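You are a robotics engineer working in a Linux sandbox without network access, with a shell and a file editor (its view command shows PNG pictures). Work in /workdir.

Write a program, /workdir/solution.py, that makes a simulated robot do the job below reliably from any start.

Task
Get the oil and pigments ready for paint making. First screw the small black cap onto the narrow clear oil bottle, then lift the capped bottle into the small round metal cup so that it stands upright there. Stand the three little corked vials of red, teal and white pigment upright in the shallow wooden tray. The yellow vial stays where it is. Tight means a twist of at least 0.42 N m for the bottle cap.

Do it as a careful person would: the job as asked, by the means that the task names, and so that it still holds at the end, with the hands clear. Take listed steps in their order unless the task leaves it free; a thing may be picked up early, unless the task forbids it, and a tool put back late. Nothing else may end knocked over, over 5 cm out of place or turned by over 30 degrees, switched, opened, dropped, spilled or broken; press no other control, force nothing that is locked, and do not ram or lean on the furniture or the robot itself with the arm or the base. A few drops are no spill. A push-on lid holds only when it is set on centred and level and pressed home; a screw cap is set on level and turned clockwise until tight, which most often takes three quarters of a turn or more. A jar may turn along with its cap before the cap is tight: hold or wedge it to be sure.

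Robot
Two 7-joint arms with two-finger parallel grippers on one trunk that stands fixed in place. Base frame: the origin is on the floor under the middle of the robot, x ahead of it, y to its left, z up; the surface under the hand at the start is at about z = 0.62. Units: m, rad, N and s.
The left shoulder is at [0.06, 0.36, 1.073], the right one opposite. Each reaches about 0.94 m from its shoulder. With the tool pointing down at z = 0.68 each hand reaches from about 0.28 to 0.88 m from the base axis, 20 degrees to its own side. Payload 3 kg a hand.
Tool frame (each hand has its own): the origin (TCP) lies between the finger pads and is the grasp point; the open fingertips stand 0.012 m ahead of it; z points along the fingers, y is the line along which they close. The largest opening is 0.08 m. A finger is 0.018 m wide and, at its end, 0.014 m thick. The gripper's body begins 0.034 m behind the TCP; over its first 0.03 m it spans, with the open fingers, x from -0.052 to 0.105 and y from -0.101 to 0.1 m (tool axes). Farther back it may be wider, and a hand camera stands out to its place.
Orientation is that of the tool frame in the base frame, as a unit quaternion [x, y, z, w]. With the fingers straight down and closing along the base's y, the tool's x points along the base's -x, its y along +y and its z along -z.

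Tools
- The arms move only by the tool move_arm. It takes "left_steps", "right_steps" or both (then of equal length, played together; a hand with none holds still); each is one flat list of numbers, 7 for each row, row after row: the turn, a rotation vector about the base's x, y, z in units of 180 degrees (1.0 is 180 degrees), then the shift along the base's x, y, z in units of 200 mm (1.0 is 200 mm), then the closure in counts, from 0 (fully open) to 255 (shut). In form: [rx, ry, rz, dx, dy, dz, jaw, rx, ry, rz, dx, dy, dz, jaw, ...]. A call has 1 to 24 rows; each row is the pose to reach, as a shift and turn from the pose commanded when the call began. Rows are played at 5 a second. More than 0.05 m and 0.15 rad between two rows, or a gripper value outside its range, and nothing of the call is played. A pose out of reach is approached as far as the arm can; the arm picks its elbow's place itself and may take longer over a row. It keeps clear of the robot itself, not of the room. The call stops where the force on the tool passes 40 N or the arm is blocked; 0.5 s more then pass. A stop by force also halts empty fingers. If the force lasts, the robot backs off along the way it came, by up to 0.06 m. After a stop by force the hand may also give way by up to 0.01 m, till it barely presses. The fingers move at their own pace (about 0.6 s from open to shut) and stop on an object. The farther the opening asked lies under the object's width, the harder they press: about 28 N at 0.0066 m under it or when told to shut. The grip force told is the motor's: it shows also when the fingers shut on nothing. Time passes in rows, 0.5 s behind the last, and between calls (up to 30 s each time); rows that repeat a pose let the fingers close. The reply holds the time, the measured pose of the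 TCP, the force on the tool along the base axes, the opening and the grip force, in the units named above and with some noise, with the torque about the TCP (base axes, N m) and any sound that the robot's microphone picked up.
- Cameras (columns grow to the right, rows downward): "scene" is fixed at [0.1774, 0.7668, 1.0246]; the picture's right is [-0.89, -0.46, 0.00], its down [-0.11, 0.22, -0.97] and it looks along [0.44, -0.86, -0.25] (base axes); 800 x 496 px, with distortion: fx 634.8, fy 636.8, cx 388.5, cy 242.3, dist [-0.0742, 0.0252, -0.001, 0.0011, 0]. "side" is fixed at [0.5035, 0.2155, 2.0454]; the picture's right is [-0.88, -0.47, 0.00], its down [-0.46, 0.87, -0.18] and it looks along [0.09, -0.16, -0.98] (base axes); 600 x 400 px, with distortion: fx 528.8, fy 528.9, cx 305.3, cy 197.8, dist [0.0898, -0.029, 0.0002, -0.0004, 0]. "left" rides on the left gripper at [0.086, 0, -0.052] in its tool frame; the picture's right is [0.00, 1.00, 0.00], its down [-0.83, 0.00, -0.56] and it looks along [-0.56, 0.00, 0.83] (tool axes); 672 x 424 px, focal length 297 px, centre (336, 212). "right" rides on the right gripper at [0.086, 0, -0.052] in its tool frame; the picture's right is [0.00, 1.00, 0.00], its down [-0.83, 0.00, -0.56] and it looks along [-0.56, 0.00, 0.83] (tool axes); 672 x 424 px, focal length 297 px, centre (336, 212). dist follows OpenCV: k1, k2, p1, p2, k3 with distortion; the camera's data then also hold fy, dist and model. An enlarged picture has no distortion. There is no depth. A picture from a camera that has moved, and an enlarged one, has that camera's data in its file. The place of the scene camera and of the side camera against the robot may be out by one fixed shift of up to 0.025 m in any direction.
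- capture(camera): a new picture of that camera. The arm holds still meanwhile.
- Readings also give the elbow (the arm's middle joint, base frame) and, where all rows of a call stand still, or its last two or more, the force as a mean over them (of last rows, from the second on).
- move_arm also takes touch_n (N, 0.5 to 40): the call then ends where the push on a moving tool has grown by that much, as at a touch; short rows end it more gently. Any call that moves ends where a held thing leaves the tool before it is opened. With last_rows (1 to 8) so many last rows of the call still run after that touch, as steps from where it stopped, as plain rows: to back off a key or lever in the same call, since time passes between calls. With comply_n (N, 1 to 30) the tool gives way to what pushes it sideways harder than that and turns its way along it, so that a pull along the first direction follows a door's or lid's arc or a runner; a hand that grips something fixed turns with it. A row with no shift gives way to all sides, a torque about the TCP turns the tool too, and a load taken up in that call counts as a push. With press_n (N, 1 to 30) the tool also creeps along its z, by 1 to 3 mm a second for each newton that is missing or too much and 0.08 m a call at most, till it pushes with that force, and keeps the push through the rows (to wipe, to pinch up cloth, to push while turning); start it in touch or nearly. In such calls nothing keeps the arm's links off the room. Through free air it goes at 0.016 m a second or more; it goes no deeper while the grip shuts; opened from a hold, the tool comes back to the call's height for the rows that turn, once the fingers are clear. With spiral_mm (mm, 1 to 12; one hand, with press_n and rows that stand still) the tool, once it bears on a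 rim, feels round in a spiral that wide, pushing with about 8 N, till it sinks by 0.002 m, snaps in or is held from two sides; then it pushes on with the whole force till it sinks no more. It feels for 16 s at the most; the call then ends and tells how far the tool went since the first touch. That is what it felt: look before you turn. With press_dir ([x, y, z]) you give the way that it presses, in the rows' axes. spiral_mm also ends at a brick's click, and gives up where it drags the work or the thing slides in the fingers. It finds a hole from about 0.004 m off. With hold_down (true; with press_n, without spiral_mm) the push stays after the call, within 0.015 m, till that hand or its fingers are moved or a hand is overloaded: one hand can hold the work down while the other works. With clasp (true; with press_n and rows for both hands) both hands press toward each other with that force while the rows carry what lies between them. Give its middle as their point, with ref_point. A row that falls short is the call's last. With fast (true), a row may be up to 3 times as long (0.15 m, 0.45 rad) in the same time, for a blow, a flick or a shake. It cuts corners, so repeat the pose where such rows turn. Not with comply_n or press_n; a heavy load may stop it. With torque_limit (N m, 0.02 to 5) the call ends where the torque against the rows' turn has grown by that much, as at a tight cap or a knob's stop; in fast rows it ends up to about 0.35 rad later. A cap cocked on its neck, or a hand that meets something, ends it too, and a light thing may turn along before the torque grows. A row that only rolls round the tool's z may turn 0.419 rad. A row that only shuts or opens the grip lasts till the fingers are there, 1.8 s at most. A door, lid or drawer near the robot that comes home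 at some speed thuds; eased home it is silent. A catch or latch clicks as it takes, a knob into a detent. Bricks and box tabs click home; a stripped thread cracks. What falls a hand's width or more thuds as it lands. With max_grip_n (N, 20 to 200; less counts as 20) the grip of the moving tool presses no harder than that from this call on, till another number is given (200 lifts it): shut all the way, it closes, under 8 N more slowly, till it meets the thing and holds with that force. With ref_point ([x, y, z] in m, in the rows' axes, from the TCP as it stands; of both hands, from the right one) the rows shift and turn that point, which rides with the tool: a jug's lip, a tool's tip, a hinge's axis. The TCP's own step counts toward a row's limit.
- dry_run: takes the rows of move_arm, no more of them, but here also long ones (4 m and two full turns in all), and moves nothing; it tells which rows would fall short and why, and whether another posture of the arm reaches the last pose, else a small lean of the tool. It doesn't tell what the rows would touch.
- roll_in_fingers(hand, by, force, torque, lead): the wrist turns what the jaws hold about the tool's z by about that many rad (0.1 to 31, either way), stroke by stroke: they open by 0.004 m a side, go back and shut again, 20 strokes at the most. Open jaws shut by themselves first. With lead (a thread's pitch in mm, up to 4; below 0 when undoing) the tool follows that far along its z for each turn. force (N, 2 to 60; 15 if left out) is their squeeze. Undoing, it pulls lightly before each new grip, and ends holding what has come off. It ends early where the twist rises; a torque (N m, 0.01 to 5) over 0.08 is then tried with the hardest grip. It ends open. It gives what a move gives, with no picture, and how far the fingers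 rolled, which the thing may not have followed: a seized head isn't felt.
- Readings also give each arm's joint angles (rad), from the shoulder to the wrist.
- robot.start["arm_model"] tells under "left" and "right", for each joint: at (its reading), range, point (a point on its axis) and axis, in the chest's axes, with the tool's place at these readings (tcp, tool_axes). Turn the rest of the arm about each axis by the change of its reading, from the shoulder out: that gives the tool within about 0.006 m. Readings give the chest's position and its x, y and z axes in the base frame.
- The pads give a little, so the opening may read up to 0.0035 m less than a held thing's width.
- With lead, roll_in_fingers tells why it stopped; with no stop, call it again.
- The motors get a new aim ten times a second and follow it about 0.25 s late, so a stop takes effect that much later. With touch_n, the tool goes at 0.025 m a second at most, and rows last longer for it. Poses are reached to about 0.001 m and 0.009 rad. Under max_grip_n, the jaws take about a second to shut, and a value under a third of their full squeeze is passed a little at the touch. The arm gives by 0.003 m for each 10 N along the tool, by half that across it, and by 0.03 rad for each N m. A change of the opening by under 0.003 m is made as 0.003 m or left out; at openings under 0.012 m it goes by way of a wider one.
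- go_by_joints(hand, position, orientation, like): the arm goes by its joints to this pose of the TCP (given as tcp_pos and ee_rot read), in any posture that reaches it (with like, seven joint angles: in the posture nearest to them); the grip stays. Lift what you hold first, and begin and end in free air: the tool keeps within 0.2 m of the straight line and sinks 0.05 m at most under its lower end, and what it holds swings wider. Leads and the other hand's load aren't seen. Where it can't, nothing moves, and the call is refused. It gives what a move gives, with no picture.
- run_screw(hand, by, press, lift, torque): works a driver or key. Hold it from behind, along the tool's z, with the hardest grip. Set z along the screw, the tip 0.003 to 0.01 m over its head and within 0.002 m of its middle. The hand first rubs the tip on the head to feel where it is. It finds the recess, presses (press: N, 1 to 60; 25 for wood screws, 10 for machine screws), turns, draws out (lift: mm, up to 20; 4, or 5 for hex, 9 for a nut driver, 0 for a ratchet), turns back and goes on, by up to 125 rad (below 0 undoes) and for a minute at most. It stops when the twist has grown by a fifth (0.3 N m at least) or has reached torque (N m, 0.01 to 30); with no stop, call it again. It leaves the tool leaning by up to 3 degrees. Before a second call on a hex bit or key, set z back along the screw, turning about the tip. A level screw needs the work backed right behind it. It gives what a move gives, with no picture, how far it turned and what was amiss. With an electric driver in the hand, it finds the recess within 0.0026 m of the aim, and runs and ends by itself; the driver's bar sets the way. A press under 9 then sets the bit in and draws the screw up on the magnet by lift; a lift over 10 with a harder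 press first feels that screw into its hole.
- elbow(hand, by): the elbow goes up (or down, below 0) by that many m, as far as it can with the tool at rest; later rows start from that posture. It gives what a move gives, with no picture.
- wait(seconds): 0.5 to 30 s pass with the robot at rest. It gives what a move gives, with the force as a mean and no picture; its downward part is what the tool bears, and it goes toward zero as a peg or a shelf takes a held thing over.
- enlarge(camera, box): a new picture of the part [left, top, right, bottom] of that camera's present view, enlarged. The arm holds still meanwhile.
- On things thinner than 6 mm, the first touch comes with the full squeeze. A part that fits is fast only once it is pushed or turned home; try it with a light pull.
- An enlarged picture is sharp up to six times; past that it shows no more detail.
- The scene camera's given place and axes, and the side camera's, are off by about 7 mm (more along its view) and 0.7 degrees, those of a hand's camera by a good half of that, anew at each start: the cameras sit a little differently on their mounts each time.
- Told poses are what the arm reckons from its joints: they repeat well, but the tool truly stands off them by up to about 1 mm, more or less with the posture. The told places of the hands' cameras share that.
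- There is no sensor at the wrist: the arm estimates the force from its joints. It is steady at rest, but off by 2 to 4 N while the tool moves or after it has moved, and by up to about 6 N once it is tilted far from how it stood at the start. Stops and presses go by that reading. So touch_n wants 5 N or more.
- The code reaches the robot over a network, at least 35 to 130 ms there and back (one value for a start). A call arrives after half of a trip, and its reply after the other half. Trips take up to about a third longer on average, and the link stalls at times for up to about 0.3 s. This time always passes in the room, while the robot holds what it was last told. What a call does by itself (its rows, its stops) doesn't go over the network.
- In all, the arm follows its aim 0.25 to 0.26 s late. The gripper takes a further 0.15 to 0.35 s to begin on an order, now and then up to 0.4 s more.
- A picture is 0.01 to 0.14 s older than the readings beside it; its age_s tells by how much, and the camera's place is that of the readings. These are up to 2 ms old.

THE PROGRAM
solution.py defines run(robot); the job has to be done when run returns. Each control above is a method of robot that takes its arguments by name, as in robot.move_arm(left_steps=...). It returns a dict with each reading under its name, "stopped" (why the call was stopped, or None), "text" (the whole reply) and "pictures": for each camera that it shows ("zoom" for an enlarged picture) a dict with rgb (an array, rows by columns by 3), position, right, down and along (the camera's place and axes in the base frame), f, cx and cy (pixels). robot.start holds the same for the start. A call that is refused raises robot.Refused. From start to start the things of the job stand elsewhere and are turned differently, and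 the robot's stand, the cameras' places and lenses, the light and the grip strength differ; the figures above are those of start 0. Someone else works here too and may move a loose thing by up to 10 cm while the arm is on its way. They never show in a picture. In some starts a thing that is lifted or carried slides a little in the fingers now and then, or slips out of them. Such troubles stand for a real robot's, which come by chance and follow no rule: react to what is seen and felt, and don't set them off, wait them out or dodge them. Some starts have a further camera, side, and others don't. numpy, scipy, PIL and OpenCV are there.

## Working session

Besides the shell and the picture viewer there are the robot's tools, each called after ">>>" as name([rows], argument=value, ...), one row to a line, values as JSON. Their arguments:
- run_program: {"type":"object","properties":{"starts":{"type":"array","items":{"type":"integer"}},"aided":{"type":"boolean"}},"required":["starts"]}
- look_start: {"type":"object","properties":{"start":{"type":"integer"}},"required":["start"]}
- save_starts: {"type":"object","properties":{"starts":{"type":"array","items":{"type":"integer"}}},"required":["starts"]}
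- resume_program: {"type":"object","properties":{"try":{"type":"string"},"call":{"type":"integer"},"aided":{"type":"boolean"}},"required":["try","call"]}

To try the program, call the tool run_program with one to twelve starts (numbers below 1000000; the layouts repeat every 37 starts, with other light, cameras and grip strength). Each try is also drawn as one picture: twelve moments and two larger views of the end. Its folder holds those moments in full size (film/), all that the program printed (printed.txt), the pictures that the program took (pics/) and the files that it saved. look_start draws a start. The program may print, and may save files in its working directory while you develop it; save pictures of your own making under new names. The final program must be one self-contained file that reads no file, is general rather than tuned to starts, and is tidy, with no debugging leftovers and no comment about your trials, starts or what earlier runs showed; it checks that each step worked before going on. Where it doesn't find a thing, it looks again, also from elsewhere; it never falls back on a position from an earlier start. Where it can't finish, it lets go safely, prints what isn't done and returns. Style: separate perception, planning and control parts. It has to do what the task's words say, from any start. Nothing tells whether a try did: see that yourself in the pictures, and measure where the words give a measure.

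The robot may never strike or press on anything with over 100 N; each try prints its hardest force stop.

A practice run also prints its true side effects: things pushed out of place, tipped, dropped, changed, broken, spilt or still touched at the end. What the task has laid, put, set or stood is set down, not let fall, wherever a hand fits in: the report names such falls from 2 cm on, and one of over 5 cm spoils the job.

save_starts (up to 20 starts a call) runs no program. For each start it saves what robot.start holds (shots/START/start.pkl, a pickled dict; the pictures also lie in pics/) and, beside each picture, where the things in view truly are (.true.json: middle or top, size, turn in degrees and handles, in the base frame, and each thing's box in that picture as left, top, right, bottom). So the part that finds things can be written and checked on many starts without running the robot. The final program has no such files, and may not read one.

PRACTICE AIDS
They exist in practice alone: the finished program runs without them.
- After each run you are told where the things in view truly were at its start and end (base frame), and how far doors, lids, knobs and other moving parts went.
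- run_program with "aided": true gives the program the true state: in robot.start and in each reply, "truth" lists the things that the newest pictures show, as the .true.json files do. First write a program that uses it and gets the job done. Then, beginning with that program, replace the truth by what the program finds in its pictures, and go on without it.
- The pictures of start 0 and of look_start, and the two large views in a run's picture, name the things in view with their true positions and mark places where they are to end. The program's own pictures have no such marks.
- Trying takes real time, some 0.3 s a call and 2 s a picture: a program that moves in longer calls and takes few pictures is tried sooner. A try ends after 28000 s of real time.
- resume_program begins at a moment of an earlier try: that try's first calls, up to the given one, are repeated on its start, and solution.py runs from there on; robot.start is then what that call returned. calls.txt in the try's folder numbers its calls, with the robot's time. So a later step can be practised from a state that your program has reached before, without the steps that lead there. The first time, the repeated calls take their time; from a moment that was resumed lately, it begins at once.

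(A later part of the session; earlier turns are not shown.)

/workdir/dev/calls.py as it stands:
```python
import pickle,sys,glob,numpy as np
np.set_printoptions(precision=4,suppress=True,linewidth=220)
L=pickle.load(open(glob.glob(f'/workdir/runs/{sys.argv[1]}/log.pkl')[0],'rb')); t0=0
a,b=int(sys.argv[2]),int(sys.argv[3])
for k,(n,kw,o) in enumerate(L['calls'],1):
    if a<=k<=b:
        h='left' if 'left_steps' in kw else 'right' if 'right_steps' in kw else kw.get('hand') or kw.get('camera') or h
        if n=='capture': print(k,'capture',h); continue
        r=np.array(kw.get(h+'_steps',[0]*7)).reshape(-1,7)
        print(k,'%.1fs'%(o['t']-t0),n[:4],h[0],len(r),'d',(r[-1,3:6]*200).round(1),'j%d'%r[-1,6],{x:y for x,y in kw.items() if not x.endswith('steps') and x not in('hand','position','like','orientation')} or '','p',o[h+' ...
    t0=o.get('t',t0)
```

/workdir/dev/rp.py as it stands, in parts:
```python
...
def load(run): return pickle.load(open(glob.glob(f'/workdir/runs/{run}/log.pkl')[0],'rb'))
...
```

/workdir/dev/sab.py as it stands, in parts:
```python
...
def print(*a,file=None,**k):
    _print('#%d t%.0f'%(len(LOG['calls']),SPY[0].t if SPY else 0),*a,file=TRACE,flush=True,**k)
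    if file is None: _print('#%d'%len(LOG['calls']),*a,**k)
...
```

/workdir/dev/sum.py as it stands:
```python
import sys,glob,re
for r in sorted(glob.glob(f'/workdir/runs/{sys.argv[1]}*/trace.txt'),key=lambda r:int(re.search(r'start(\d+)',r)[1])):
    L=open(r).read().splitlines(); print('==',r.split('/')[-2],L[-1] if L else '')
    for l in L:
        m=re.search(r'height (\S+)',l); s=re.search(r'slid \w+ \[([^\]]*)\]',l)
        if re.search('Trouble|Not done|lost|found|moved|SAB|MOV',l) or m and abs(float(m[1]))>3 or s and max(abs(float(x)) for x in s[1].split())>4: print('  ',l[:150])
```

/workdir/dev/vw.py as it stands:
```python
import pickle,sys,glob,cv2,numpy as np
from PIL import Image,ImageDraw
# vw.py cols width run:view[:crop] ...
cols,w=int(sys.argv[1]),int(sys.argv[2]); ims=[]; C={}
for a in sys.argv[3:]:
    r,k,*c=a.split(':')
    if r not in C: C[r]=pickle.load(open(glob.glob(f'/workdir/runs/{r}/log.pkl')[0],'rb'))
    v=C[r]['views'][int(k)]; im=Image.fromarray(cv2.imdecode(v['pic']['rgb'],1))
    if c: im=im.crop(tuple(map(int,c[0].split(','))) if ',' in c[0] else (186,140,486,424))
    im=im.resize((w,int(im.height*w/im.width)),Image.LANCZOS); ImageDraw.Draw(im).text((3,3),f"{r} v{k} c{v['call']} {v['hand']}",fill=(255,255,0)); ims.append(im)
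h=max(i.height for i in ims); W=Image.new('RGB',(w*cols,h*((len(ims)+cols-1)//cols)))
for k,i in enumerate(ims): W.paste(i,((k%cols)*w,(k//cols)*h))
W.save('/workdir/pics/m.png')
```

>>> run_program(starts=[125,126,127,128,129,130,131,132,133,134,135,136])

```text
start 125: the program ran to its end; ended at 320 s after 190 calls; force stops 0; side effects: none; picture: runs/032_start125/film.png
truly, at the start (base frame, m): linseed oil bottle middle [0.479, 0.29, 0.704], turned 175.0 degrees; medium cup middle [0.658, 0.088, 0.65], turned 3.0 degrees; pigment vial middle [0.644, -0.135, 0.648], turned 80.0 degrees; vial tray middle [0.818, 0.025, 0.635], turned -18.0 degrees; pigment vial middle [0.519, -0.319, 0.648], turned -125.0 degrees; pigment vial middle [0.754, -0.196, 0.648], turned 73.0 degrees; desk fan vanes middle [0.805, 0.307, 0.885], turned to 0.0 degrees (shut 0.0, open 180.0); bottle cap middle [0.56, 0.11, 0.628], turned 0.0 degrees; desk fan speed dial middle [0.779, 0.298, 0.667], turned to 0.0 degrees (shut 0.0, open 120.0); desk fan middle [0.845, 0.322, 0.819], turned -70.0 degrees; pigment vial middle [0.74, -0.25, 0.648], turned 0.0 degrees; blue paint swatch middle [0.443, 0.66, 0.852], turned -90.0 degrees
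truly, at the end (base frame, m): linseed oil bottle middle [0.657, 0.086, 0.712], turned 161.0 degrees; medium cup middle [0.658, 0.088, 0.65], turned 3.0 degrees; pigment vial middle [0.805, 0.028, 0.653], turned 80.0 degrees; vial tray middle [0.818, 0.025, 0.635], turned -18.0 degrees; pigment vial middle [0.759, 0.028, 0.653], turned -81.0 degrees; pigment vial middle [0.778, -0.007, 0.653], turned 73.0 degrees; blue paint swatch middle [0.443, 0.66, 0.852], turned -90.0 degrees; desk fan vanes middle [0.805, 0.307, 0.885], turned to 0.0 degrees (shut 0.0, open 180.0); light box dimmer dial middle [0.516, 0.72, 0.895], turned to 0.0 degrees (shut 0.0, open 120.0); bottle cap middle [0.657, 0.086, 0.792], turned 47.0 degrees
truly, parts that move: desk fan vanes turns from 0 (shut) to 180 (open) degrees: 0 at the start, 0 to 0 on the way, 0 at the end; desk fan speed dial turns from 0 (shut) to 120 (open) degrees: 0 at the start, 0 to 0 on the way, 0 at the end; top plan chest drawer slides from 0 (shut) to 613 (open) mm: 0 at the start, 0 to 0 on the way, 0 at the end; light box dimmer dial turns from 0 (shut) to 120 (open) degrees: 0 at the start, 0 to 0 on the way, 0 at the end; second plan chest drawer slides from 0 (shut) to 613 (open) mm: 0 at the start, 0 to 0 on the way, 0 at the end; third plan chest drawer slides from 0 (shut) to 613 (open) mm: 0 at the start, 0 to 0 on the way, 0 at the end; fourth plan chest drawer slides from 0 (shut) to 613 (open) mm: 0 at the start, 0 to 0 on the way, 0 at the end; radio volume knob turns from 0 (shut) to 270 (open) degrees: 0 at the start, 0 to 0 on the way, 0 at the end
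#190 END views 54 sim 320 real 1278

start 126: the program ran to its end; ended at 366 s after 213 calls; force stops 0; side effects: none; picture: runs/032_start126/film.png
truly, at the start (base frame, m): linseed oil bottle middle [0.589, 0.185, 0.704], turned -173.0 degrees; medium cup middle [0.829, -0.072, 0.65], turned -120.0 degrees; pigment vial middle [0.42, -0.086, 0.648], turned 65.0 degrees; vial tray middle [0.665, -0.119, 0.635], turned 97.0 degrees; pigment vial middle [0.731, -0.303, 0.648], turned 58.0 degrees; pigment vial middle [0.631, -0.373, 0.648], turned 79.0 degrees; bottle cap middle [0.56, 0.11, 0.628], turned 0.0 degrees; desk fan vanes middle [0.805, 0.307, 0.885], turned to 0.0 degrees (shut 0.0, open 180.0); pigment vial middle [0.74, -0.25, 0.648], turned 0.0 degrees; desk fan speed dial middle [0.779, 0.298, 0.667], turned to 0.0 degrees (shut 0.0, open 120.0); radio volume knob middle [0.871, -0.352, 0.676], turned to 0.0 degrees (shut 0.0, open 270.0); radio tuning knob middle [0.871, -0.399, 0.676], turned to 0.0 degrees (shut 0.0, open 270.0); desk fan middle [0.845, 0.322, 0.819], turned -70.0 degrees; top plan chest drawer middle [0.599, 0.02, 0.532], slid to 0.0 (shut 0.0, open 0.613)
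truly, at the end (base frame, m): linseed oil bottle middle [0.829, -0.071, 0.712], turned 144.0 degrees; medium cup middle [0.829, -0.072, 0.65], turned -120.0 degrees; pigment vial middle [0.662, -0.09, 0.653], turned 66.0 degrees; vial tray middle [0.665, -0.119, 0.635], turned 97.0 degrees; pigment vial middle [0.694, -0.131, 0.653], turned 135.0 degrees; pigment vial middle [0.653, -0.135, 0.653], turned 93.0 degrees; desk fan vanes middle [0.805, 0.307, 0.885], turned to 0.0 degrees (shut 0.0, open 180.0); track light switch middle [0.376, -0.784, 1.1], turned to -7.0 degrees (shut -7.0, open 7.0)
truly, parts that move: desk fan vanes turns from 0 (shut) to 180 (open) degrees: 0 at the start, 0 to 0 on the way, 0 at the end; desk fan speed dial turns from 0 (shut) to 120 (open) degrees: 0 at the start, 0 to 0 on the way, 0 at the end; radio volume knob turns from 0 (shut) to 270 (open) degrees: 0 at the start, 0 to 0 on the way, 0 at the end; radio tuning knob turns from 0 (shut) to 270 (open) degrees: 0 at the start, 0 to 0 on the way, 0 at the end; top plan chest drawer slides from 0 (shut) to 613 (open) mm: 0 at the start, 0 to 0 on the way, 0 at the end; track light switch turns from -7 (shut) to 7 (open) degrees: -7 at the start, -7 to -7 on the way, -7 at the end; second plan chest drawer slides from 0 (shut) to 613 (open) mm: 0 at the start, 0 to 0 on the way, 0 at the end; third plan chest drawer slides from 0 (shut) to 613 (open) mm: 0 at the start, 0 to 0 on the way, 0 at the end
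#25 Trouble: the bottle slipped out of the fingers
#41 Trouble: the bottle slipped out of the fingers
#213 END views 61 sim 366 real 1398

start 127: the program ran to its end; ended at 303 s after 189 calls; force stops 0; side effects: none; picture: runs/032_start127/film.png
truly, at the start (base frame, m): linseed oil bottle middle [0.582, 0.271, 0.704], turned 18.0 degrees; medium cup middle [0.871, 0.064, 0.65], turned -94.0 degrees; pigment vial middle [0.668, 0.143, 0.648], turned -47.0 degrees; vial tray middle [0.76, -0.121, 0.635], turned -121.0 degrees; pigment vial middle [0.499, -0.167, 0.648], turned -92.0 degrees; pigment vial middle [0.543, -0.062, 0.648], turned -61.0 degrees; desk fan vanes middle [0.855, 0.307, 0.885], turned to 0.0 degrees (shut 0.0, open 180.0); pigment vial middle [0.79, -0.25, 0.648], turned 0.0 degrees; blue paint swatch middle [0.493, 0.66, 0.852], turned -90.0 degrees; bottle cap middle [0.61, 0.11, 0.628], turned 0.0 degrees
truly, at the end (base frame, m): linseed oil bottle middle [0.871, 0.063, 0.712], turned -27.0 degrees; medium cup middle [0.871, 0.064, 0.65], turned -94.0 degrees; pigment vial middle [0.791, -0.122, 0.653], turned -93.0 degrees; vial tray middle [0.76, -0.121, 0.635], turned -120.0 degrees; pigment vial middle [0.745, -0.146, 0.653], turned -91.0 degrees; pigment vial middle [0.743, -0.094, 0.653], turned -91.0 degrees; blue paint swatch middle [0.493, 0.66, 0.852], turned -90.0 degrees; light box dimmer dial middle [0.566, 0.72, 0.895], turned to 0.0 degrees (shut 0.0, open 120.0)
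truly, parts that move: desk fan vanes turns from 0 (shut) to 180 (open) degrees: 0 at the start, 0 to 0 on the way, 0 at the end; desk fan speed dial turns from 0 (shut) to 120 (open) degrees: 0 at the start, 0 to 0 on the way, 0 at the end; top plan chest drawer slides from 0 (shut) to 613 (open) mm: 0 at the start, 0 to 0 on the way, 0 at the end; light box dimmer dial turns from 0 (shut) to 120 (open) degrees: 0 at the start, 0 to 0 on the way, 0 at the end; second plan chest drawer slides from 0 (shut) to 613 (open) mm: 0 at the start, 0 to 0 on the way, 0 at the end; third plan chest drawer slides from 0 (shut) to 613 (open) mm: 0 at the start, 0 to 0 on the way, 0 at the end; fourth plan chest drawer slides from 0 (shut) to 613 (open) mm: 0 at the start, 0 to 0 on the way, 0 at the end; radio volume knob turns from 0 (shut) to 270 (open) degrees: 0 at the start, 0 to 0 on the way, 0 at the end
#189 END views 55 sim 303 real 1219

start 128: the program ran to its end; ended at 294 s after 173 calls; force stops 0; side effects: none; picture: runs/032_start128/film.png
truly, at the start (base frame, m): linseed oil bottle middle [0.586, 0.182, 0.704], turned 146.0 degrees; medium cup middle [0.75, 0.06, 0.65], turned 0.0 degrees; pigment vial middle [0.638, -0.096, 0.648], turned -123.0 degrees; vial tray middle [0.852, -0.098, 0.635], turned -35.0 degrees; pigment vial middle [0.689, -0.371, 0.648], turned 42.0 degrees; pigment vial middle [0.699, -0.195, 0.648], turned 44.0 degrees; desk fan vanes middle [0.855, 0.257, 0.885], turned to 0.0 degrees (shut 0.0, open 180.0); bottle cap middle [0.61, 0.06, 0.628], turned 0.0 degrees; desk fan speed dial middle [0.829, 0.248, 0.667], turned to 0.0 degrees (shut 0.0, open 120.0); desk fan middle [0.895, 0.272, 0.819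], turned -70.0 degrees; pigment vial middle [0.79, -0.3, 0.648], turned 0.0 degrees
truly, at the end (base frame, m): linseed oil bottle middle [0.749, 0.06, 0.712], turned 129.0 degrees; medium cup middle [0.75, 0.06, 0.65], turned 0.0 degrees; pigment vial middle [0.846, -0.13, 0.653], turned -153.0 degrees; vial tray middle [0.852, -0.098, 0.635], turned -35.0 degrees; pigment vial middle [0.807, -0.085, 0.653], turned 57.0 degrees; pigment vial middle [0.85, -0.078, 0.653], turned 75.0 degrees
truly, parts that move: desk fan vanes turns from 0 (shut) to 180 (open) degrees: 0 at the start, 0 to 0 on the way, 0 at the end; desk fan speed dial turns from 0 (shut) to 120 (open) degrees: 0 at the start, 0 to 0 on the way, 0 at the end; top plan chest drawer slides from 0 (shut) to 613 (open) mm: 0 at the start, 0 to 0 on the way, 0 at the end; second plan chest drawer slides from 0 (shut) to 613 (open) mm: 0 at the start, 0 to 0 on the way, 0 at the end; third plan chest drawer slides from 0 (shut) to 613 (open) mm: 0 at the start, 0 to 0 on the way, 0 at the end; fourth plan chest drawer slides from 0 (shut) to 613 (open) mm: 0 at the start, 0 to 0 on the way, 0 at the end; radio volume knob turns from 0 (shut) to 270 (open) degrees: 0 at the start, 0 to 0 on the way, 0 at the end; radio tuning knob turns from 0 (shut) to 270 (open) degrees: 0 at the start, 0 to 0 on the way, 0 at the end
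#173 END views 46 sim 294 real 1099

start 129: the program ran to its end; ended at 319 s after 191 calls; force stops 0; side effects: none; picture: runs/032_start129/film.png
truly, at the start (base frame, m): linseed oil bottle middle [0.424, 0.183, 0.704], turned -176.0 degrees; medium cup middle [0.769, 0.038, 0.65], turned 112.0 degrees; pigment vial middle [0.398, -0.056, 0.648], turned 115.0 degrees; vial tray middle [0.729, -0.149, 0.635], turned 69.0 degrees; pigment vial middle [0.474, -0.157, 0.648], turned -58.0 degrees; pigment vial middle [0.578, -0.161, 0.648], turned -30.0 degrees; desk fan vanes middle [0.805, 0.257, 0.885], turned to 0.0 degrees (shut 0.0, open 180.0); desk fan middle [0.845, 0.272, 0.819], turned -70.0 degrees; desk fan speed dial middle [0.779, 0.248, 0.667], turned to 0.0 degrees (shut 0.0, open 120.0); bottle cap middle [0.56, 0.06, 0.628], turned 0.0 degrees; desk fan plug middle [1.028, 0.05, 0.8], turned -90.0 degrees; pigment vial middle [0.74, -0.3, 0.648], turned 0.0 degrees
truly, at the end (base frame, m): linseed oil bottle middle [0.769, 0.036, 0.712], turned 166.0 degrees; medium cup middle [0.769, 0.038, 0.65], turned 111.0 degrees; pigment vial middle [0.744, -0.11, 0.653], turned 114.0 degrees; vial tray middle [0.729, -0.149, 0.635], turned 69.0 degrees; pigment vial middle [0.736, -0.167, 0.653], turned -57.0 degrees; pigment vial middle [0.699, -0.152, 0.653], turned -30.0 degrees; blue paint swatch middle [0.443, 0.61, 0.852], turned -90.0 degrees; light box dimmer dial middle [0.516, 0.67, 0.895], turned to 0.0 degrees (shut 0.0, open 120.0); desk fan vanes middle [0.805, 0.257, 0.885], turned to 0.0 degrees (shut 0.0, open 180.0)
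truly, parts that move: desk fan vanes turns from 0 (shut) to 180 (open) degrees: 0 at the start, 0 to 0 on the way, 0 at the end; desk fan speed dial turns from 0 (shut) to 120 (open) degrees: 0 at the start, 0 to 0 on the way, 0 at the end; light box dimmer dial turns from 0 (shut) to 120 (open) degrees: 0 at the start, 0 to 0 on the way, 0 at the end; top plan chest drawer slides from 0 (shut) to 613 (open) mm: 0 at the start, 0 to 0 on the way, 0 at the end; second plan chest drawer slides from 0 (shut) to 613 (open) mm: 0 at the start, 0 to 0 on the way, 0 at the end; third plan chest drawer slides from 0 (shut) to 613 (open) mm: 0 at the start, 0 to 0 on the way, 0 at the end; fourth plan chest drawer slides from 0 (shut) to 613 (open) mm: 0 at the start, 0 to 0 on the way, 0 at the end; radio volume knob turns from 0 (shut) to 270 (open) degrees: 0 at the start, 0 to 0 on the way, 0 at the end
#191 END views 53 sim 319 real 1372

start 130: the program ran to its end; ended at 311 s after 180 calls; force stops 0; side effects: none; picture: runs/032_start130/film.png
truly, at the start (base frame, m): linseed oil bottle middle [0.518, 0.048, 0.704], turned -48.0 degrees; medium cup middle [0.8, 0.089, 0.65], turned -170.0 degrees; pigment vial middle [0.439, 0.106, 0.648], turned -140.0 degrees; vial tray middle [0.798, -0.099, 0.635], turned 83.0 degrees; pigment vial middle [0.836, -0.247, 0.648], turned -5.0 degrees; pigment vial middle [0.585, -0.241, 0.648], turned -179.0 degrees; desk fan vanes middle [0.855, 0.307, 0.885], turned to 0.0 degrees (shut 0.0, open 180.0); bottle cap middle [0.61, 0.11, 0.628], turned 0.0 degrees; desk fan speed dial middle [0.829, 0.298, 0.667], turned to 0.0 degrees (shut 0.0, open 120.0); desk fan middle [0.895, 0.322, 0.819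], turned -70.0 degrees
truly, at the end (base frame, m): linseed oil bottle middle [0.799, 0.088, 0.712], turned -33.0 degrees; medium cup middle [0.8, 0.089, 0.65], turned -170.0 degrees; pigment vial middle [0.785, -0.1, 0.653], turned -155.0 degrees; vial tray middle [0.798, -0.099, 0.635], turned 84.0 degrees; pigment vial middle [0.772, -0.068, 0.653], turned -20.0 degrees; pigment vial middle [0.793, -0.144, 0.653], turned -162.0 degrees; blue paint swatch middle [0.493, 0.66, 0.852], turned -90.0 degrees; track light switch middle [0.426, -0.784, 1.1], turned to -7.0 degrees (shut -7.0, open 7.0); studio light switch middle [0.38, -0.784, 1.1], turned to 7.0 degrees (shut -7.0, open 7.0)
truly, parts that move: desk fan vanes turns from 0 (shut) to 180 (open) degrees: 0 at the start, 0 to 0 on the way, 0 at the end; desk fan speed dial turns from 0 (shut) to 120 (open) degrees: 0 at the start, 0 to 0 on the way, 0 at the end; track light switch turns from -7 (shut) to 7 (open) degrees: -7 at the start, -7 to -7 on the way, -7 at the end; studio light switch turns from -7 (shut) to 7 (open) degrees: 7 at the start, 7 to 7 on the way, 7 at the end; top plan chest drawer slides from 0 (shut) to 613 (open) mm: 0 at the start, 0 to 0 on the way, 0 at the end; second plan chest drawer slides from 0 (shut) to 613 (open) mm: 0 at the start, 0 to 0 on the way, 0 at the end; light box dimmer dial turns from 0 (shut) to 120 (open) degrees: 0 at the start, 0 to 0 on the way, 0 at the end; third plan chest drawer slides from 0 (shut) to 613 (open) mm: 0 at the start, 0 to 0 on the way, 0 at the end
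#180 END views 53 sim 311 real 1205

start 131: the program ran to its end; ended at 504 s after 264 calls; force stops 0; side effects: none; picture: runs/032_start131/film.png
truly, at the start (base frame, m): linseed oil bottle middle [0.675, 0.038, 0.704], turned -20.0 degrees; medium cup middle [0.8, 0.11, 0.65], turned 0.0 degrees; pigment vial middle [0.552, 0.102, 0.648], turned 112.0 degrees; vial tray middle [0.844, -0.054, 0.635], turned 40.0 degrees; pigment vial middle [0.439, -0.051, 0.648], turned -108.0 degrees; pigment vial middle [0.737, -0.344, 0.648], turned -111.0 degrees; desk fan vanes middle [0.905, 0.307, 0.885], turned to 0.0 degrees (shut 0.0, open 180.0); bottle cap middle [0.66, 0.11, 0.628], turned 0.0 degrees; pigment vial middle [0.84, -0.25, 0.648], turned 0.0 degrees; desk fan speed dial middle [0.879, 0.298, 0.667], turned to 0.0 degrees (shut 0.0, open 120.0)
truly, at the end (base frame, m): linseed oil bottle middle [0.799, 0.11, 0.712], turned -21.0 degrees; medium cup middle [0.8, 0.11, 0.65], turned 0.0 degrees; pigment vial middle [0.82, -0.094, 0.653], turned 98.0 degrees; vial tray middle [0.844, -0.054, 0.635], turned 40.0 degrees; pigment vial middle [0.803, -0.052, 0.653], turned -17.0 degrees; pigment vial middle [0.845, -0.054, 0.653], turned -111.0 degrees
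truly, parts that move: desk fan vanes turns from 0 (shut) to 180 (open) degrees: 0 at the start, 0 to 0 on the way, 0 at the end; desk fan speed dial turns from 0 (shut) to 120 (open) degrees: 0 at the start, 0 to 0 on the way, 0 at the end; top plan chest drawer slides from 0 (shut) to 613 (open) mm: 0 at the start, 0 to 0 on the way, 0 at the end; second plan chest drawer slides from 0 (shut) to 613 (open) mm: 0 at the start, 0 to 0 on the way, 0 at the end; third plan chest drawer slides from 0 (shut) to 613 (open) mm: 0 at the start, 0 to 0 on the way, 0 at the end; radio volume knob turns from 0 (shut) to 270 (open) degrees: 0 at the start, 0 to 0 on the way, 0 at the end; fourth plan chest drawer slides from 0 (shut) to 613 (open) mm: 0 at the start, 0 to 0 on the way, 0 at the end; radio tuning knob turns from 0 (shut) to 270 (open) degrees: 0 at the start, 0 to 0 on the way, 0 at the end
#26 Trouble: the bottle slipped out of the fingers
#264 END views 86 sim 504 real 1919

start 132: the program ran to its end; ended at 382 s after 227 calls; force stops 0; side effects: none; picture: runs/032_start132/film.png
truly, at the start (base frame, m): linseed oil bottle middle [0.617, 0.307, 0.704], turned 48.0 degrees; medium cup middle [0.497, 0.24, 0.65], turned 89.0 degrees; pigment vial middle [0.59, -0.21, 0.648], turned 101.0 degrees; vial tray middle [0.55, -0.013, 0.635], turned 16.0 degrees; pigment vial middle [0.373, -0.172, 0.648], turned 156.0 degrees; pigment vial middle [0.775, -0.208, 0.648], turned 58.0 degrees; desk fan vanes middle [0.805, 0.307, 0.885], turned to 0.0 degrees (shut 0.0, open 180.0); pigment vial middle [0.74, -0.25, 0.648], turned 0.0 degrees; desk fan middle [0.845, 0.322, 0.819], turned -70.0 degrees; desk fan speed dial middle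 [0.779, 0.298, 0.667], turned to 0.0 degrees (shut 0.0, open 120.0); radio volume knob middle [0.871, -0.352, 0.676], turned to 0.0 degrees (shut 0.0, open 270.0); radio middle [0.922, -0.3, 0.716], turned -90.0 degrees; radio tuning knob middle [0.871, -0.399, 0.676], turned to 0.0 degrees (shut 0.0, open 270.0); bottle cap middle [0.56, 0.11, 0.628], turned 0.0 degrees; blue paint swatch middle [0.443, 0.66, 0.852], turned -90.0 degrees
truly, at the end (base frame, m): linseed oil bottle middle [0.496, 0.242, 0.712], turned -72.0 degrees; medium cup middle [0.497, 0.24, 0.65], turned 89.0 degrees; pigment vial middle [0.543, -0.044, 0.653], turned 115.0 degrees; vial tray middle [0.55, -0.013, 0.635], turned 16.0 degrees; pigment vial middle [0.528, 0.011, 0.653], turned 172.0 degrees; pigment vial middle [0.591, -0.002, 0.653], turned 44.0 degrees; bottle cap middle [0.496, 0.242, 0.792], turned -48.0 degrees; blue paint swatch middle [0.443, 0.66, 0.852], turned -90.0 degrees; desk fan vanes middle [0.805, 0.307, 0.885], turned to 0.0 degrees (shut 0.0, open 180.0); track light switch middle [0.376, -0.784, 1.1], turned to -7.0 degrees (shut -7.0, open 7.0)
truly, parts that move: desk fan vanes turns from 0 (shut) to 180 (open) degrees: 0 at the start, 0 to 0 on the way, 0 at the end; desk fan speed dial turns from 0 (shut) to 120 (open) degrees: 0 at the start, 0 to 0 on the way, 0 at the end; radio volume knob turns from 0 (shut) to 270 (open) degrees: 0 at the start, 0 to 0 on the way, 0 at the end; radio tuning knob turns from 0 (shut) to 270 (open) degrees: 0 at the start, 0 to 0 on the way, 0 at the end; track light switch turns from -7 (shut) to 7 (open) degrees: -7 at the start, -7 to -7 on the way, -7 at the end; top plan chest drawer slides from 0 (shut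) to 613 (open) mm: 0 at the start, 0 to 0 on the way, 0 at the end; second plan chest drawer slides from 0 (shut) to 613 (open) mm: 0 at the start, 0 to 0 on the way, 0 at the end; light box dimmer dial turns from 0 (shut) to 120 (open) degrees: 0 at the start, 0 to 0 on the way, 0 at the end
#59 Trouble: the bottle is not to be seen where it was
#227 END views 68 sim 382 real 1578

start 133: the program ran to its end; ended at 269 s after 160 calls; force stops 0; side effects: none; picture: runs/032_start133/film.png
truly, at the start (base frame, m): linseed oil bottle middle [0.431, 0.181, 0.704], turned -109.0 degrees; medium cup middle [0.868, -0.005, 0.65], turned -2.0 degrees; pigment vial middle [0.475, -0.183, 0.648], turned -135.0 degrees; vial tray middle [0.715, -0.094, 0.635], turned 98.0 degrees; pigment vial middle [0.524, -0.019, 0.648], turned -119.0 degrees; pigment vial middle [0.582, -0.45, 0.648], turned 92.0 degrees; bottle cap middle [0.61, 0.11, 0.628], turned 0.0 degrees; desk fan vanes middle [0.855, 0.307, 0.885], turned to 0.0 degrees (shut 0.0, open 180.0); desk fan speed dial middle [0.829, 0.298, 0.667], turned to 0.0 degrees (shut 0.0, open 120.0); desk fan middle [0.895, 0.322, 0.819], turned -70.0 degrees; pigment vial middle [0.79, -0.25, 0.648], turned 0.0 degrees
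truly, at the end (base frame, m): linseed oil bottle middle [0.869, -0.006, 0.712], turned -155.0 degrees; medium cup middle [0.868, -0.005, 0.65], turned -2.0 degrees; pigment vial middle [0.726, -0.078, 0.653], turned -133.0 degrees; vial tray middle [0.715, -0.094, 0.635], turned 98.0 degrees; pigment vial middle [0.684, -0.085, 0.653], turned -120.0 degrees; pigment vial middle [0.718, -0.122, 0.653], turned 93.0 degrees; blue paint swatch middle [0.493, 0.66, 0.852], turned -90.0 degrees; light box dimmer dial middle [0.566, 0.72, 0.895], turned to 0.0 degrees (shut 0.0, open 120.0)
truly, parts that move: desk fan vanes turns from 0 (shut) to 180 (open) degrees: 0 at the start, 0 to 0 on the way, 0 at the end; desk fan speed dial turns from 0 (shut) to 120 (open) degrees: 0 at the start, 0 to 0 on the way, 0 at the end; top plan chest drawer slides from 0 (shut) to 613 (open) mm: 0 at the start, 0 to 0 on the way, 0 at the end; light box dimmer dial turns from 0 (shut) to 120 (open) degrees: 0 at the start, 0 to 0 on the way, 0 at the end; second plan chest drawer slides from 0 (shut) to 613 (open) mm: 0 at the start, 0 to 0 on the way, 0 at the end; third plan chest drawer slides from 0 (shut) to 613 (open) mm: 0 at the start, 0 to 0 on the way, 0 at the end; radio volume knob turns from 0 (shut) to 270 (open) degrees: 0 at the start, 0 to 0 on the way, 0 at the end; fourth plan chest drawer slides from 0 (shut) to 613 (open) mm: 0 at the start, 0 to 0 on the way, 0 at the end
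#160 END views 51 sim 269 real 919

start 134: the program ran to its end; ended at 410 s after 249 calls; force stops 0; side effects: none; picture: runs/032_start134/film.png
truly, at the start (base frame, m): linseed oil bottle middle [0.621, 0.229, 0.704], turned -125.0 degrees; medium cup middle [0.88, -0.018, 0.65], turned -176.0 degrees; pigment vial middle [0.376, -0.189, 0.648], turned -1.0 degrees; vial tray middle [0.68, -0.066, 0.635], turned -92.0 degrees; pigment vial middle [0.442, -0.17, 0.648], turned 22.0 degrees; pigment vial middle [0.596, -0.447, 0.648], turned 68.0 degrees; desk fan vanes middle [0.805, 0.257, 0.885], turned to 0.0 degrees (shut 0.0, open 180.0); bottle cap middle [0.56, 0.06, 0.628], turned 0.0 degrees; desk fan speed dial middle [0.779, 0.248, 0.667], turned to 0.0 degrees (shut 0.0, open 120.0); desk fan middle [0.845, 0.272, 0.819], turned -70.0 degrees; pigment vial middle [0.74, -0.3, 0.648], turned 0.0 degrees; blue paint swatch middle [0.443, 0.61, 0.852], turned -90.0 degrees
truly, at the end (base frame, m): linseed oil bottle middle [0.878, -0.015, 0.712], turned -141.0 degrees; medium cup middle [0.88, -0.017, 0.65], turned -176.0 degrees; pigment vial middle [0.681, -0.036, 0.653], turned 17.0 degrees; vial tray middle [0.68, -0.066, 0.635], turned -92.0 degrees; pigment vial middle [0.651, -0.08, 0.653], turned 45.0 degrees; pigment vial middle [0.694, -0.094, 0.653], turned 83.0 degrees; blue paint swatch middle [0.443, 0.61, 0.852], turned -90.0 degrees; light box dimmer dial middle [0.516, 0.67, 0.895], turned to 0.0 degrees (shut 0.0, open 120.0); desk fan vanes middle [0.805, 0.257, 0.885], turned to 0.0 degrees (shut 0.0, open 180.0)
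truly, parts that move: desk fan vanes turns from 0 (shut) to 180 (open) degrees: 0 at the start, 0 to 0 on the way, 0 at the end; desk fan speed dial turns from 0 (shut) to 120 (open) degrees: 0 at the start, 0 to 0 on the way, 0 at the end; light box dimmer dial turns from 0 (shut) to 120 (open) degrees: 0 at the start, 0 to 0 on the way, 0 at the end; top plan chest drawer slides from 0 (shut) to 613 (open) mm: 0 at the start, 0 to 0 on the way, 0 at the end; second plan chest drawer slides from 0 (shut) to 613 (open) mm: 0 at the start, 0 to 0 on the way, 0 at the end; third plan chest drawer slides from 0 (shut) to 613 (open) mm: 0 at the start, 0 to 0 on the way, 0 at the end; radio volume knob turns from 0 (shut) to 270 (open) degrees: 0 at the start, 0 to 0 on the way, 0 at the end; radio tuning knob turns from 0 (shut) to 270 (open) degrees: 0 at the start, 0 to 0 on the way, 0 at the end
#123 Trouble: the teal has slid and hangs by its cork
#128 Trouble: the teal slipped out of the fingers
#147 Trouble: the teal has slid in the fingers
#249 END views 75 sim 410 real 1590

start 135: the program ran to its end; ended at 705 s after 328 calls; force stops 0; side effects: none; picture: runs/032_start135/film.png
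truly, at the start (base frame, m): linseed oil bottle middle [0.564, 0.477, 0.704], turned -132.0 degrees; medium cup middle [0.906, 0.093, 0.65], turned -18.0 degrees; pigment vial middle [0.505, 0.154, 0.648], turned 23.0 degrees; vial tray middle [0.612, -0.154, 0.635], turned 50.0 degrees; pigment vial middle [0.534, 0.022, 0.648], turned -45.0 degrees; pigment vial middle [0.848, -0.032, 0.648], turned 47.0 degrees; bottle cap middle [0.61, 0.16, 0.628], turned 0.0 degrees; desk fan vanes middle [0.855, 0.357, 0.885], turned to 0.0 degrees (shut 0.0, open 180.0); blue paint swatch middle [0.493, 0.71, 0.852], turned -90.0 degrees
truly, at the end (base frame, m): linseed oil bottle middle [0.906, 0.092, 0.712], turned 123.0 degrees; medium cup middle [0.906, 0.093, 0.65], turned -18.0 degrees; pigment vial middle [0.613, -0.173, 0.653], turned 3.0 degrees; vial tray middle [0.612, -0.154, 0.635], turned 50.0 degrees; pigment vial middle [0.581, -0.148, 0.653], turned -157.0 degrees; pigment vial middle [0.847, -0.033, 0.648], turned 51.0 degrees; blue paint swatch middle [0.493, 0.71, 0.852], turned -90.0 degrees
truly, parts that move: desk fan vanes turns from 0 (shut) to 180 (open) degrees: 0 at the start, 0 to 0 on the way, 0 at the end; top plan chest drawer slides from 0 (shut) to 613 (open) mm: 0 at the start, 0 to 0 on the way, 0 at the end; desk fan speed dial turns from 0 (shut) to 120 (open) degrees: 0 at the start, 0 to 0 on the way, 0 at the end; light box dimmer dial turns from 0 (shut) to 120 (open) degrees: 0 at the start, 0 to 0 on the way, 0 at the end; second plan chest drawer slides from 0 (shut) to 613 (open) mm: 0 at the start, 0 to 0 on the way, 0 at the end; third plan chest drawer slides from 0 (shut) to 613 (open) mm: 0 at the start, 0 to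 0 on the way, 0 at the end; fourth plan chest drawer slides from 0 (shut) to 613 (open) mm: 0 at the start, 0 to 0 on the way, 0 at the end; radio volume knob turns from 0 (shut) to 270 (open) degrees: 0 at the start, 0 to 0 on the way, 0 at the end
#123 Trouble: the teal slipped out of the fingers
#188 Trouble: the red has slid in the fingers
#238 Trouble: the fingers did not close on the white as expected
#258 Trouble: the fingers did not close on the white as expected
#274 Trouble: the fingers did not close on the white as expected
#288 Trouble: the fingers did not close on the white as expected
#303 Trouble: the fingers did not close on the white as expected
#317 Trouble: the fingers did not close on the white as expected
#324 Trouble: no way to bring the white to the tray
#326 Trouble: no way to bring the white to the tray
#328 Not done: vials that do not stand in the tray: white
#328 END views 95 sim 682 real 2257

start 136: the program ran to its end; ended at 280 s after 176 calls; force stops 0; side effects: none; picture: runs/032_start136/film.png
truly, at the start (base frame, m): linseed oil bottle middle [0.47, 0.226, 0.704], turned -165.0 degrees; medium cup middle [0.872, 0.02, 0.65], turned -159.0 degrees; pigment vial middle [0.478, -0.034, 0.648], turned 153.0 degrees; vial tray middle [0.74, -0.11, 0.635], turned 90.0 degrees; pigment vial middle [0.632, -0.072, 0.648], turned 174.0 degrees; pigment vial middle [0.585, -0.457, 0.648], turned -61.0 degrees; desk fan vanes middle [0.855, 0.257, 0.885], turned to 0.0 degrees (shut 0.0, open 180.0); bottle cap middle [0.61, 0.06, 0.628], turned 0.0 degrees; blue paint swatch middle [0.493, 0.61, 0.852], turned -90.0 degrees; desk fan speed dial middle [0.829, 0.248, 0.667], turned to 0.0 degrees (shut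 0.0, open 120.0); desk fan middle [0.895, 0.272, 0.819], turned -70.0 degrees; pigment vial middle [0.79, -0.3, 0.648], turned 0.0 degrees
truly, at the end (base frame, m): linseed oil bottle middle [0.87, 0.019, 0.712], turned 134.0 degrees; medium cup middle [0.872, 0.02, 0.65], turned -159.0 degrees; pigment vial middle [0.74, -0.082, 0.653], turned -161.0 degrees; vial tray middle [0.74, -0.11, 0.635], turned 90.0 degrees; pigment vial middle [0.711, -0.125, 0.653], turned 175.0 degrees; pigment vial middle [0.754, -0.139, 0.653], turned -61.0 degrees; blue paint swatch middle [0.493, 0.61, 0.852], turned -90.0 degrees; light box dimmer dial middle [0.566, 0.67, 0.895], turned to 0.0 degrees (shut 0.0, open 120.0)
truly, parts that move: desk fan vanes turns from 0 (shut) to 180 (open) degrees: 0 at the start, 0 to 0 on the way, 0 at the end; desk fan speed dial turns from 0 (shut) to 120 (open) degrees: 0 at the start, 0 to 0 on the way, 0 at the end; light box dimmer dial turns from 0 (shut) to 120 (open) degrees: 0 at the start, 0 to 0 on the way, 0 at the end; top plan chest drawer slides from 0 (shut) to 613 (open) mm: 0 at the start, 0 to 0 on the way, 0 at the end; second plan chest drawer slides from 0 (shut) to 613 (open) mm: 0 at the start, 0 to 0 on the way, 0 at the end; third plan chest drawer slides from 0 (shut) to 613 (open) mm: 0 at the start, 0 to 0 on the way, 0 at the end; fourth plan chest drawer slides from 0 (shut) to 613 (open) mm: 0 at the start, 0 to 0 on the way, 0 at the end; radio volume knob turns from 0 (shut) to 270 (open) degrees: 0 at the start, 0 to 0 on the way, 0 at the end
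#176 END views 52 sim 280 real 1121
```

```bash
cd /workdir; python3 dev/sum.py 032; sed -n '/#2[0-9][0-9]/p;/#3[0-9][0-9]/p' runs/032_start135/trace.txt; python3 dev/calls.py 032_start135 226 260
```

```text
== 032_start125 #190 t320 END views 54 sim 320 real 1278
   #54 t109   v19 bottle moved 4.9 [0.533 0.258 0.704] [-0.  0.  1.]
   #61 t117    height 8.4
== 032_start126 #213 t366 END views 61 sim 366 real 1398
   #25 t64 Trouble: the bottle slipped out of the fingers
   #31 t73   v14 bottle found [0.59  0.186 0.704] [0. 0. 1.]
   #41 t103 Trouble: the bottle slipped out of the fingers
   #47 t112   v19 bottle found [0.59  0.184 0.704] [0. 0. 1.]
== 032_start127 #189 t303 END views 55 sim 303 real 1219
== 032_start128 #173 t294 END views 46 sim 294 real 1099
== 032_start129 #191 t319 END views 53 sim 319 real 1372
   #28 t67    height 5.2
   #63 t121    height 8.5
== 032_start130 #180 t311 END views 53 sim 311 real 1205
== 032_start131 #264 t504 END views 86 sim 504 real 1919
   #26 t68 Trouble: the bottle slipped out of the fingers
   #33 t78   v14 bottle found [0.676 0.035 0.704] [0. 0. 1.]
   #36 t95   v15 bottle moved 8.3 [0.681 0.029 0.704] [0. 0. 1.]
   #135 t260   v35 lost cup
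== 032_start132 #227 t382 END views 68 sim 382 real 1578
   #59 t120   v23 lost bottle
   #59 t120 Trouble: the bottle is not to be seen where it was
   #80 t162   v28 bottle found [0.38  0.195 0.704] [0. 0. 1.]
== 032_start133 #160 t269 END views 51 sim 269 real 919
== 032_start134 #249 t410 END views 75 sim 410 real 1590
   #123 t229 Trouble: the teal has slid and hangs by its cork
   #128 t237 Trouble: the teal slipped out of the fingers
   #132 t243   v36 teal found [ 0.524 -0.147  0.648] [0. 0. 1.]
   #146 t264   v42 slid teal [ 1.3  0.  14.3] tilt 1
   #147 t264 Trouble: the teal has slid in the fingers
== 032_start135 #328 t682 END views 95 sim 682 real 2257
   #123 t229 Trouble: the teal slipped out of the fingers
   #127 t234   v34 teal found [ 0.525 -0.045  0.632] [-0.94 -0.35  0.  ]
   #146 t268   v40 teal moved 5.0 [0.475 0.008 0.648] [ 0. -0.  1.]
   #188 t333   v53 slid red [-0.6  0.  15.9] tilt 0
   #188 t333 Trouble: the red has slid in the fingers
   #199 t348   v55 red moved 12.8 [0.615 0.022 0.649] [-0.  0.  1.]
   #238 t422 Trouble: the fingers did not close on the white as expected
   #258 t478 Trouble: the fingers did not close on the white as expected
   #274 t531 Trouble: the fingers did not close on the white as expected
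   #288 t581 Trouble: the fingers did not close on the white as expected
   #303 t632 Trouble: the fingers did not close on the white as expected
   #317 t672 Trouble: the fingers did not close on the white as expected
   #324 t682 Trouble: no way to bring the white to the tray
   #326 t682 Trouble: no way to bring the white to the tray
   #328 t682 Not done: vials that do not stand in the tray: white
== 032_start136 #176 t280 END views 52 sim 280 real 1121
#202 t353 overview
#204 t353 pick red right tilt0 [0.615 0.022 0.655] c0.0
#224 t378 set_down right [ 0.613 -0.174  0.625]
#227 t384    height -0.0
#230 t387 pick white right tilt-38 [ 0.843 -0.034  0.677] c4.5
#238 t422 Trouble: the fingers did not close on the white as expected
#242 t430 overview
#250 t466 pick white right tilt40 [ 0.842 -0.035  0.677] c4.3
#258 t478 Trouble: the fingers did not close on the white as expected
#263 t487 overview
#265 t487 pick white right tilt-38 [ 0.842 -0.035  0.677] c6.4
#274 t531 Trouble: the fingers did not close on the white as expected
#278 t539 overview
#280 t539 pick white right tilt40 [ 0.841 -0.035  0.677] c6.3
#288 t581 Trouble: the fingers did not close on the white as expected
#293 t590 overview
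#295 t590 pick white right tilt-38 [ 0.841 -0.035  0.677] c8.4
#303 t632 Trouble: the fingers did not close on the white as expected
#307 t640 overview
#309 t640 pick white right tilt40 [ 0.841 -0.035  0.677] c8.3
#317 t672 Trouble: the fingers did not close on the white as expected
#322 t682 overview
#324 t682 Trouble: no way to bring the white to the tray
#324 t682 overview
#326 t682 Trouble: no way to bring the white to the tray
#326 t682 overview
#328 t682 Not done: vials that do not stand in the tray: white
#328 t682 END views 95 sim 682 real 2257
226 2.2s move r 8 d [  0.   0. -39.] j255 {'touch_n': 7} p [0.6131, -0.1742, 0.6702] F [1.1, 1.1, -0.5] T [-0.21, 0.06, 0.1] op 0.0232 
227 2.8s move r 21 d [  0.   0. -30.] j255 {'touch_n': 5} p [0.6136, -0.1741, 0.66] F [1.5, 1.0, -1.0] T [-0.16, 0.09, 0.0] op 0.0231 stopped in row 11 (right hand): the force on the tool changed by as much as
228 1.1s move r 1 d [0. 0. 0.] j143  p [0.6135, -0.1741, 0.6599] F [1.2, 0.9, -1.2] T [-0.16, 0.1, 0.0] op 0.0351 
229 1.8s move r 6 d [-0.5 -0.2 75. ] j143  p [0.6121, -0.1747, 0.7346] F [0.7, 0.8, -1.7] T [-0.19, -0.02, -0.16] op 0.0351 
230 capture right
231 21.7s go_b r 1 d [0 0 0] j0  p [0.6113, -0.1741, 0.8845] F [0.8, 0.6, -0.6] T [-0.07, 0.05, -0.25] op 0.0351 
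232 5.8s go_b r 1 d [0 0 0] j0  p [0.8424, -0.033, 0.902] F [-0.2, 0.6, 0.8] T [-0.09, -0.05, -0.17] op 0.0351 
233 1.4s go_b r 1 d [0 0 0] j0  p [0.8425, -0.0333, 0.7518] F [-1.7, -0.2, 1.2] T [-0.05, -0.13, -0.09] op 0.0351 
234 1.2s move r 1 d [0. 0. 0.] j131  p [0.8422, -0.0337, 0.7516] F [-1.1, 0.3, 1.5] T [-0.05, -0.06, -0.12] op 0.0381 
235 capture right
236 3.8s move r 13 d [  0.1  -0.8 -75. ] j131 {'touch_n': 10} p [0.8425, -0.0347, 0.6772] F [-0.9, 0.7, 0.8] T [-0.02, -0.02, -0.22] op 0.0381 
237 capture right
238 1.4s move r 1 d [0. 0. 0.] j255  p [0.8425, -0.0347, 0.6773] F [-0.8, 0.7, 0.7] T [-0.01, -0.03, -0.24] op 0.0216 
239 1.2s move r 1 d [0. 0. 0.] j147  p [0.8425, -0.0347, 0.6772] F [-0.9, 0.9, 0.5] T [-0.01, -0.03, -0.24] op 0.0336 
240 1.9s move r 6 d [-0.1  0.8 75. ] j147  p [0.8422, -0.0345, 0.7517] F [-1.6, 0.1, -0.6] T [0.02, -0.1, -0.25] op 0.0336 
241 2.8s go_b r 1 d [0 0 0] j0  p [0.7392, -0.222, 1.0136] F [0.8, 0.8, -0.4] T [-0.03, 0.09, -0.24] op 0.0336 
242 2.4s go_b r 1 d [0 0 0] j0  p [0.42, -0.3398, 1.0803] F [1.0, 1.4, 0.0] T [-0.13, 0.21, -0.06] op 0.0336 
243 capture left
244 capture right
245 3.2s go_b l 1 d [0 0 0] j0  p [0.5504, 0.1207, 1.0503] F [0.4, 1.2, -1.5] T [-0.36, 0.03, -0.13] op 0.0357 
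246 capture left
247 2.4s go_b l 1 d [0 0 0] j0  p [0.6796, 0.0204, 1.0603] F [2.2, 0.6, -1.0] T [-0.26, 0.1, -0.17] op 0.0357 
248 capture left
249 28.3s go_b l 1 d [0 0 0] j0  p [0.5926, 0.2051, 1.1285] F [1.8, 1.3, -1.4] T [-0.27, 0.09, -0.13] op 0.0357 
250 2.0s go_b l 1 d [0 0 0] j0  p [0.4198, 0.3398, 1.0802] F [0.4, 0.6, -0.4] T [-0.24, -0.01, -0.13] op 0.0357 
251 2.3s go_b r 1 d [0 0 0] j0  p [0.6997, -0.2267, 1.0613] F [-0.9, -1.0, -0.5] T [-0.07, -0.16, -0.02] op 0.0336 
252 2.0s go_b r 1 d [0 0 0] j0  p [0.8416, -0.0347, 0.9021] F [0.5, -0.2, -0.5] T [0.0, -0.05, -0.12] op 0.0336 
253 1.4s go_b r 1 d [0 0 0] j0  p [0.8419, -0.0343, 0.7518] F [0.7, 0.0, 1.1] T [-0.14, 0.11, -0.1] op 0.0336 
254 1.2s move r 1 d [0. 0. 0.] j131  p [0.8419, -0.0346, 0.7515] F [1.0, 0.1, 1.8] T [-0.15, 0.21, -0.08] op 0.0386 
255 capture right
256 3.7s move r 13 d [ -0.   0. -75.] j131 {'touch_n': 10} p [0.8415, -0.0349, 0.677] F [-0.7, -0.1, 1.1] T [-0.1, 0.09, -0.01] op 0.0386 
257 capture right
258 1.2s move r 1 d [0. 0. 0.] j255  p [0.8414, -0.0347, 0.6771] F [-0.6, -0.1, 1.0] T [-0.09, 0.09, 0.0] op 0.0216 
259 1.2s move r 1 d [0. 0. 0.] j147  p [0.8414, -0.0347, 0.6771] F [-0.6, -0.1, 1.0] T [-0.1, 0.1, 0.0] op 0.0336 
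260 1.9s move r 6 d [ 0. -0. 75.] j147  p [0.8414, -0.0347, 0.7519] F [-0.9, 0.5, 0.9] T [-0.04, -0.01, -0.21] op 0.0336 
```

```bash
cd /workdir; cat runs/032_start131/trace.txt | head -60; echo; head -24 runs/032_start132/trace.txt
```

```text
#17 t22 pick bottle left tilt0 [0.675 0.037 0.781] c0.0
#26 t68 Trouble: the bottle slipped out of the fingers
#29 t73 overview
#33 t78   v14 bottle found [0.676 0.035 0.704] [0. 0. 1.]
#33 t78 pick bottle left tilt0 [0.676 0.035 0.781] c0.0
#36 t95   v15 bottle moved 8.3 [0.681 0.029 0.704] [0. 0. 1.]
#44 t105   v17 slid bottle [ 1.6 -0.   1.6] tilt 0
#44 t105 set_down left [ 0.662 -0.018  0.62 ]
#47 t111    height -1.5
#52 t118 hold_bottle bottle right tilt-88 [ 0.661 -0.02   0.688] c0.0
#63 t137 pick cap left tilt0 [0.659 0.111 0.634] c0.0
#79 t160    height 2.1
#79 t160 screw_cap left
#102 t207 pick bottle left tilt15 [ 0.662 -0.016  0.784] c0.5
#119 t226 set_down left [0.799 0.111 0.628]
#121 t232    height -0.1
#126 t247 pick white right tilt38 [ 0.732 -0.347  0.66 ] c2.2
#135 t260   v35 lost cup
#147 t272 set_down right [ 0.843 -0.054  0.625]
#149 t278    height -0.2
#153 t281 overview
#184 t347 pick red right tilt15 [0.551 0.102 0.655] c0.5
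#202 t380 set_down right [ 0.818 -0.093  0.625]
#204 t385    height -0.2
#207 t388 pick teal right tilt-28 [ 0.438 -0.049  0.658] c1.0
#226 t424 set_down right [ 0.802 -0.052  0.625]
#228 t430    height 0.1
#231 t432 overview
#264 t504 END views 86 sim 504 real 1919

#17 t22 pick bottle left tilt30 [0.616 0.307 0.781] c2.0
#28 t70 set_down left [0.382 0.197 0.62 ]
#30 t74    height 0.1
#35 t85 hold_bottle bottle right tilt-88 [0.38  0.193 0.688] c1.5
#48 t104 pick cap left tilt0 [0.559 0.11  0.634] c1.1
#59 t120   v23 lost bottle
#59 t120 Trouble: the bottle is not to be seen where it was
#59 t120 put_aside left
#63 t130 set_down left [0.667 0.122 0.62 ]
#66 t139    height 0.0
#79 t162 overview
#80 t162   v28 bottle found [0.38  0.195 0.704] [0. 0. 1.]
#81 t162 hold_bottle bottle right tilt-88 [0.38  0.192 0.688] c0.8
#94 t186 pick cap left tilt0 [0.667 0.121 0.634] c0.1
#111 t212    height -0.8
#111 t212 screw_cap left
#131 t253 pick bottle right tilt15 [0.381 0.196 0.784] c0.5
#147 t274 set_down right [0.495 0.241 0.628]
#149 t280    height 0.2
#152 t283 pick red right tilt0 [ 0.59  -0.21   0.655] c0.1
#169 t303 set_down right [ 0.543 -0.044  0.625]
#172 t309    height 0.3
#175 t312 pick teal right tilt0 [ 0.373 -0.173  0.655] c0.3
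#194 t337 set_down right [0.528 0.01  0.625]
```

```bash
cd /workdir; export OMP_NUM_THREADS=1 OPENBLAS_NUM_THREADS=1; grep -h "0.677\]" runs/0[23]*/trace.txt | head -20; grep -l "0.677\]" runs/0[23]*/trace.txt; python3 - <<'E'
import sys,json; sys.path[:0]=['dev']
from rp import *
L=load('032_start135')
for k,v in enumerate(L['views']):
    if v['call'] in (237,257): print(k)
for k in (238,258,274,288,303,317): print(L['calls'][k-1][2]['right_opening'],L['calls'][k-1][2]['right_tcp_pos'])
E
python3 dev/vw.py 3 560 032_start135:66 032_start135:67 032_start132:23 032_start132:22 032_start131:35 032_start131:41
```

```text
#133 t245 pick white right tilt-38 [ 0.841 -0.034  0.677] c4.4
#209 t383 pick red right tilt-38 [ 0.835 -0.009  0.677] c8.5
#126 t247 pick red right tilt-38 [ 0.836 -0.008  0.677] c8.6
#230 t387 pick white right tilt-38 [ 0.843 -0.034  0.677] c4.5
#250 t466 pick white right tilt40 [ 0.842 -0.035  0.677] c4.3
#265 t487 pick white right tilt-38 [ 0.842 -0.035  0.677] c6.4
#280 t539 pick white right tilt40 [ 0.841 -0.035  0.677] c6.3
#295 t590 pick white right tilt-38 [ 0.841 -0.035  0.677] c8.4
#309 t640 pick white right tilt40 [ 0.841 -0.035  0.677] c8.3
runs/021_start24/trace.txt
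runs/021_start35/trace.txt
runs/023_start109/trace.txt
runs/032_start135/trace.txt
66
72
0.0216 [0.8425, -0.0347, 0.6773]
0.0216 [0.8414, -0.0347, 0.6771]
0.0216 [0.8409, -0.0343, 0.6765]
0.0216 [0.8409, -0.0347, 0.6772]
0.0216 [0.8416, -0.0351, 0.6771]
0.0216 [0.8413, -0.0344, 0.677]
```

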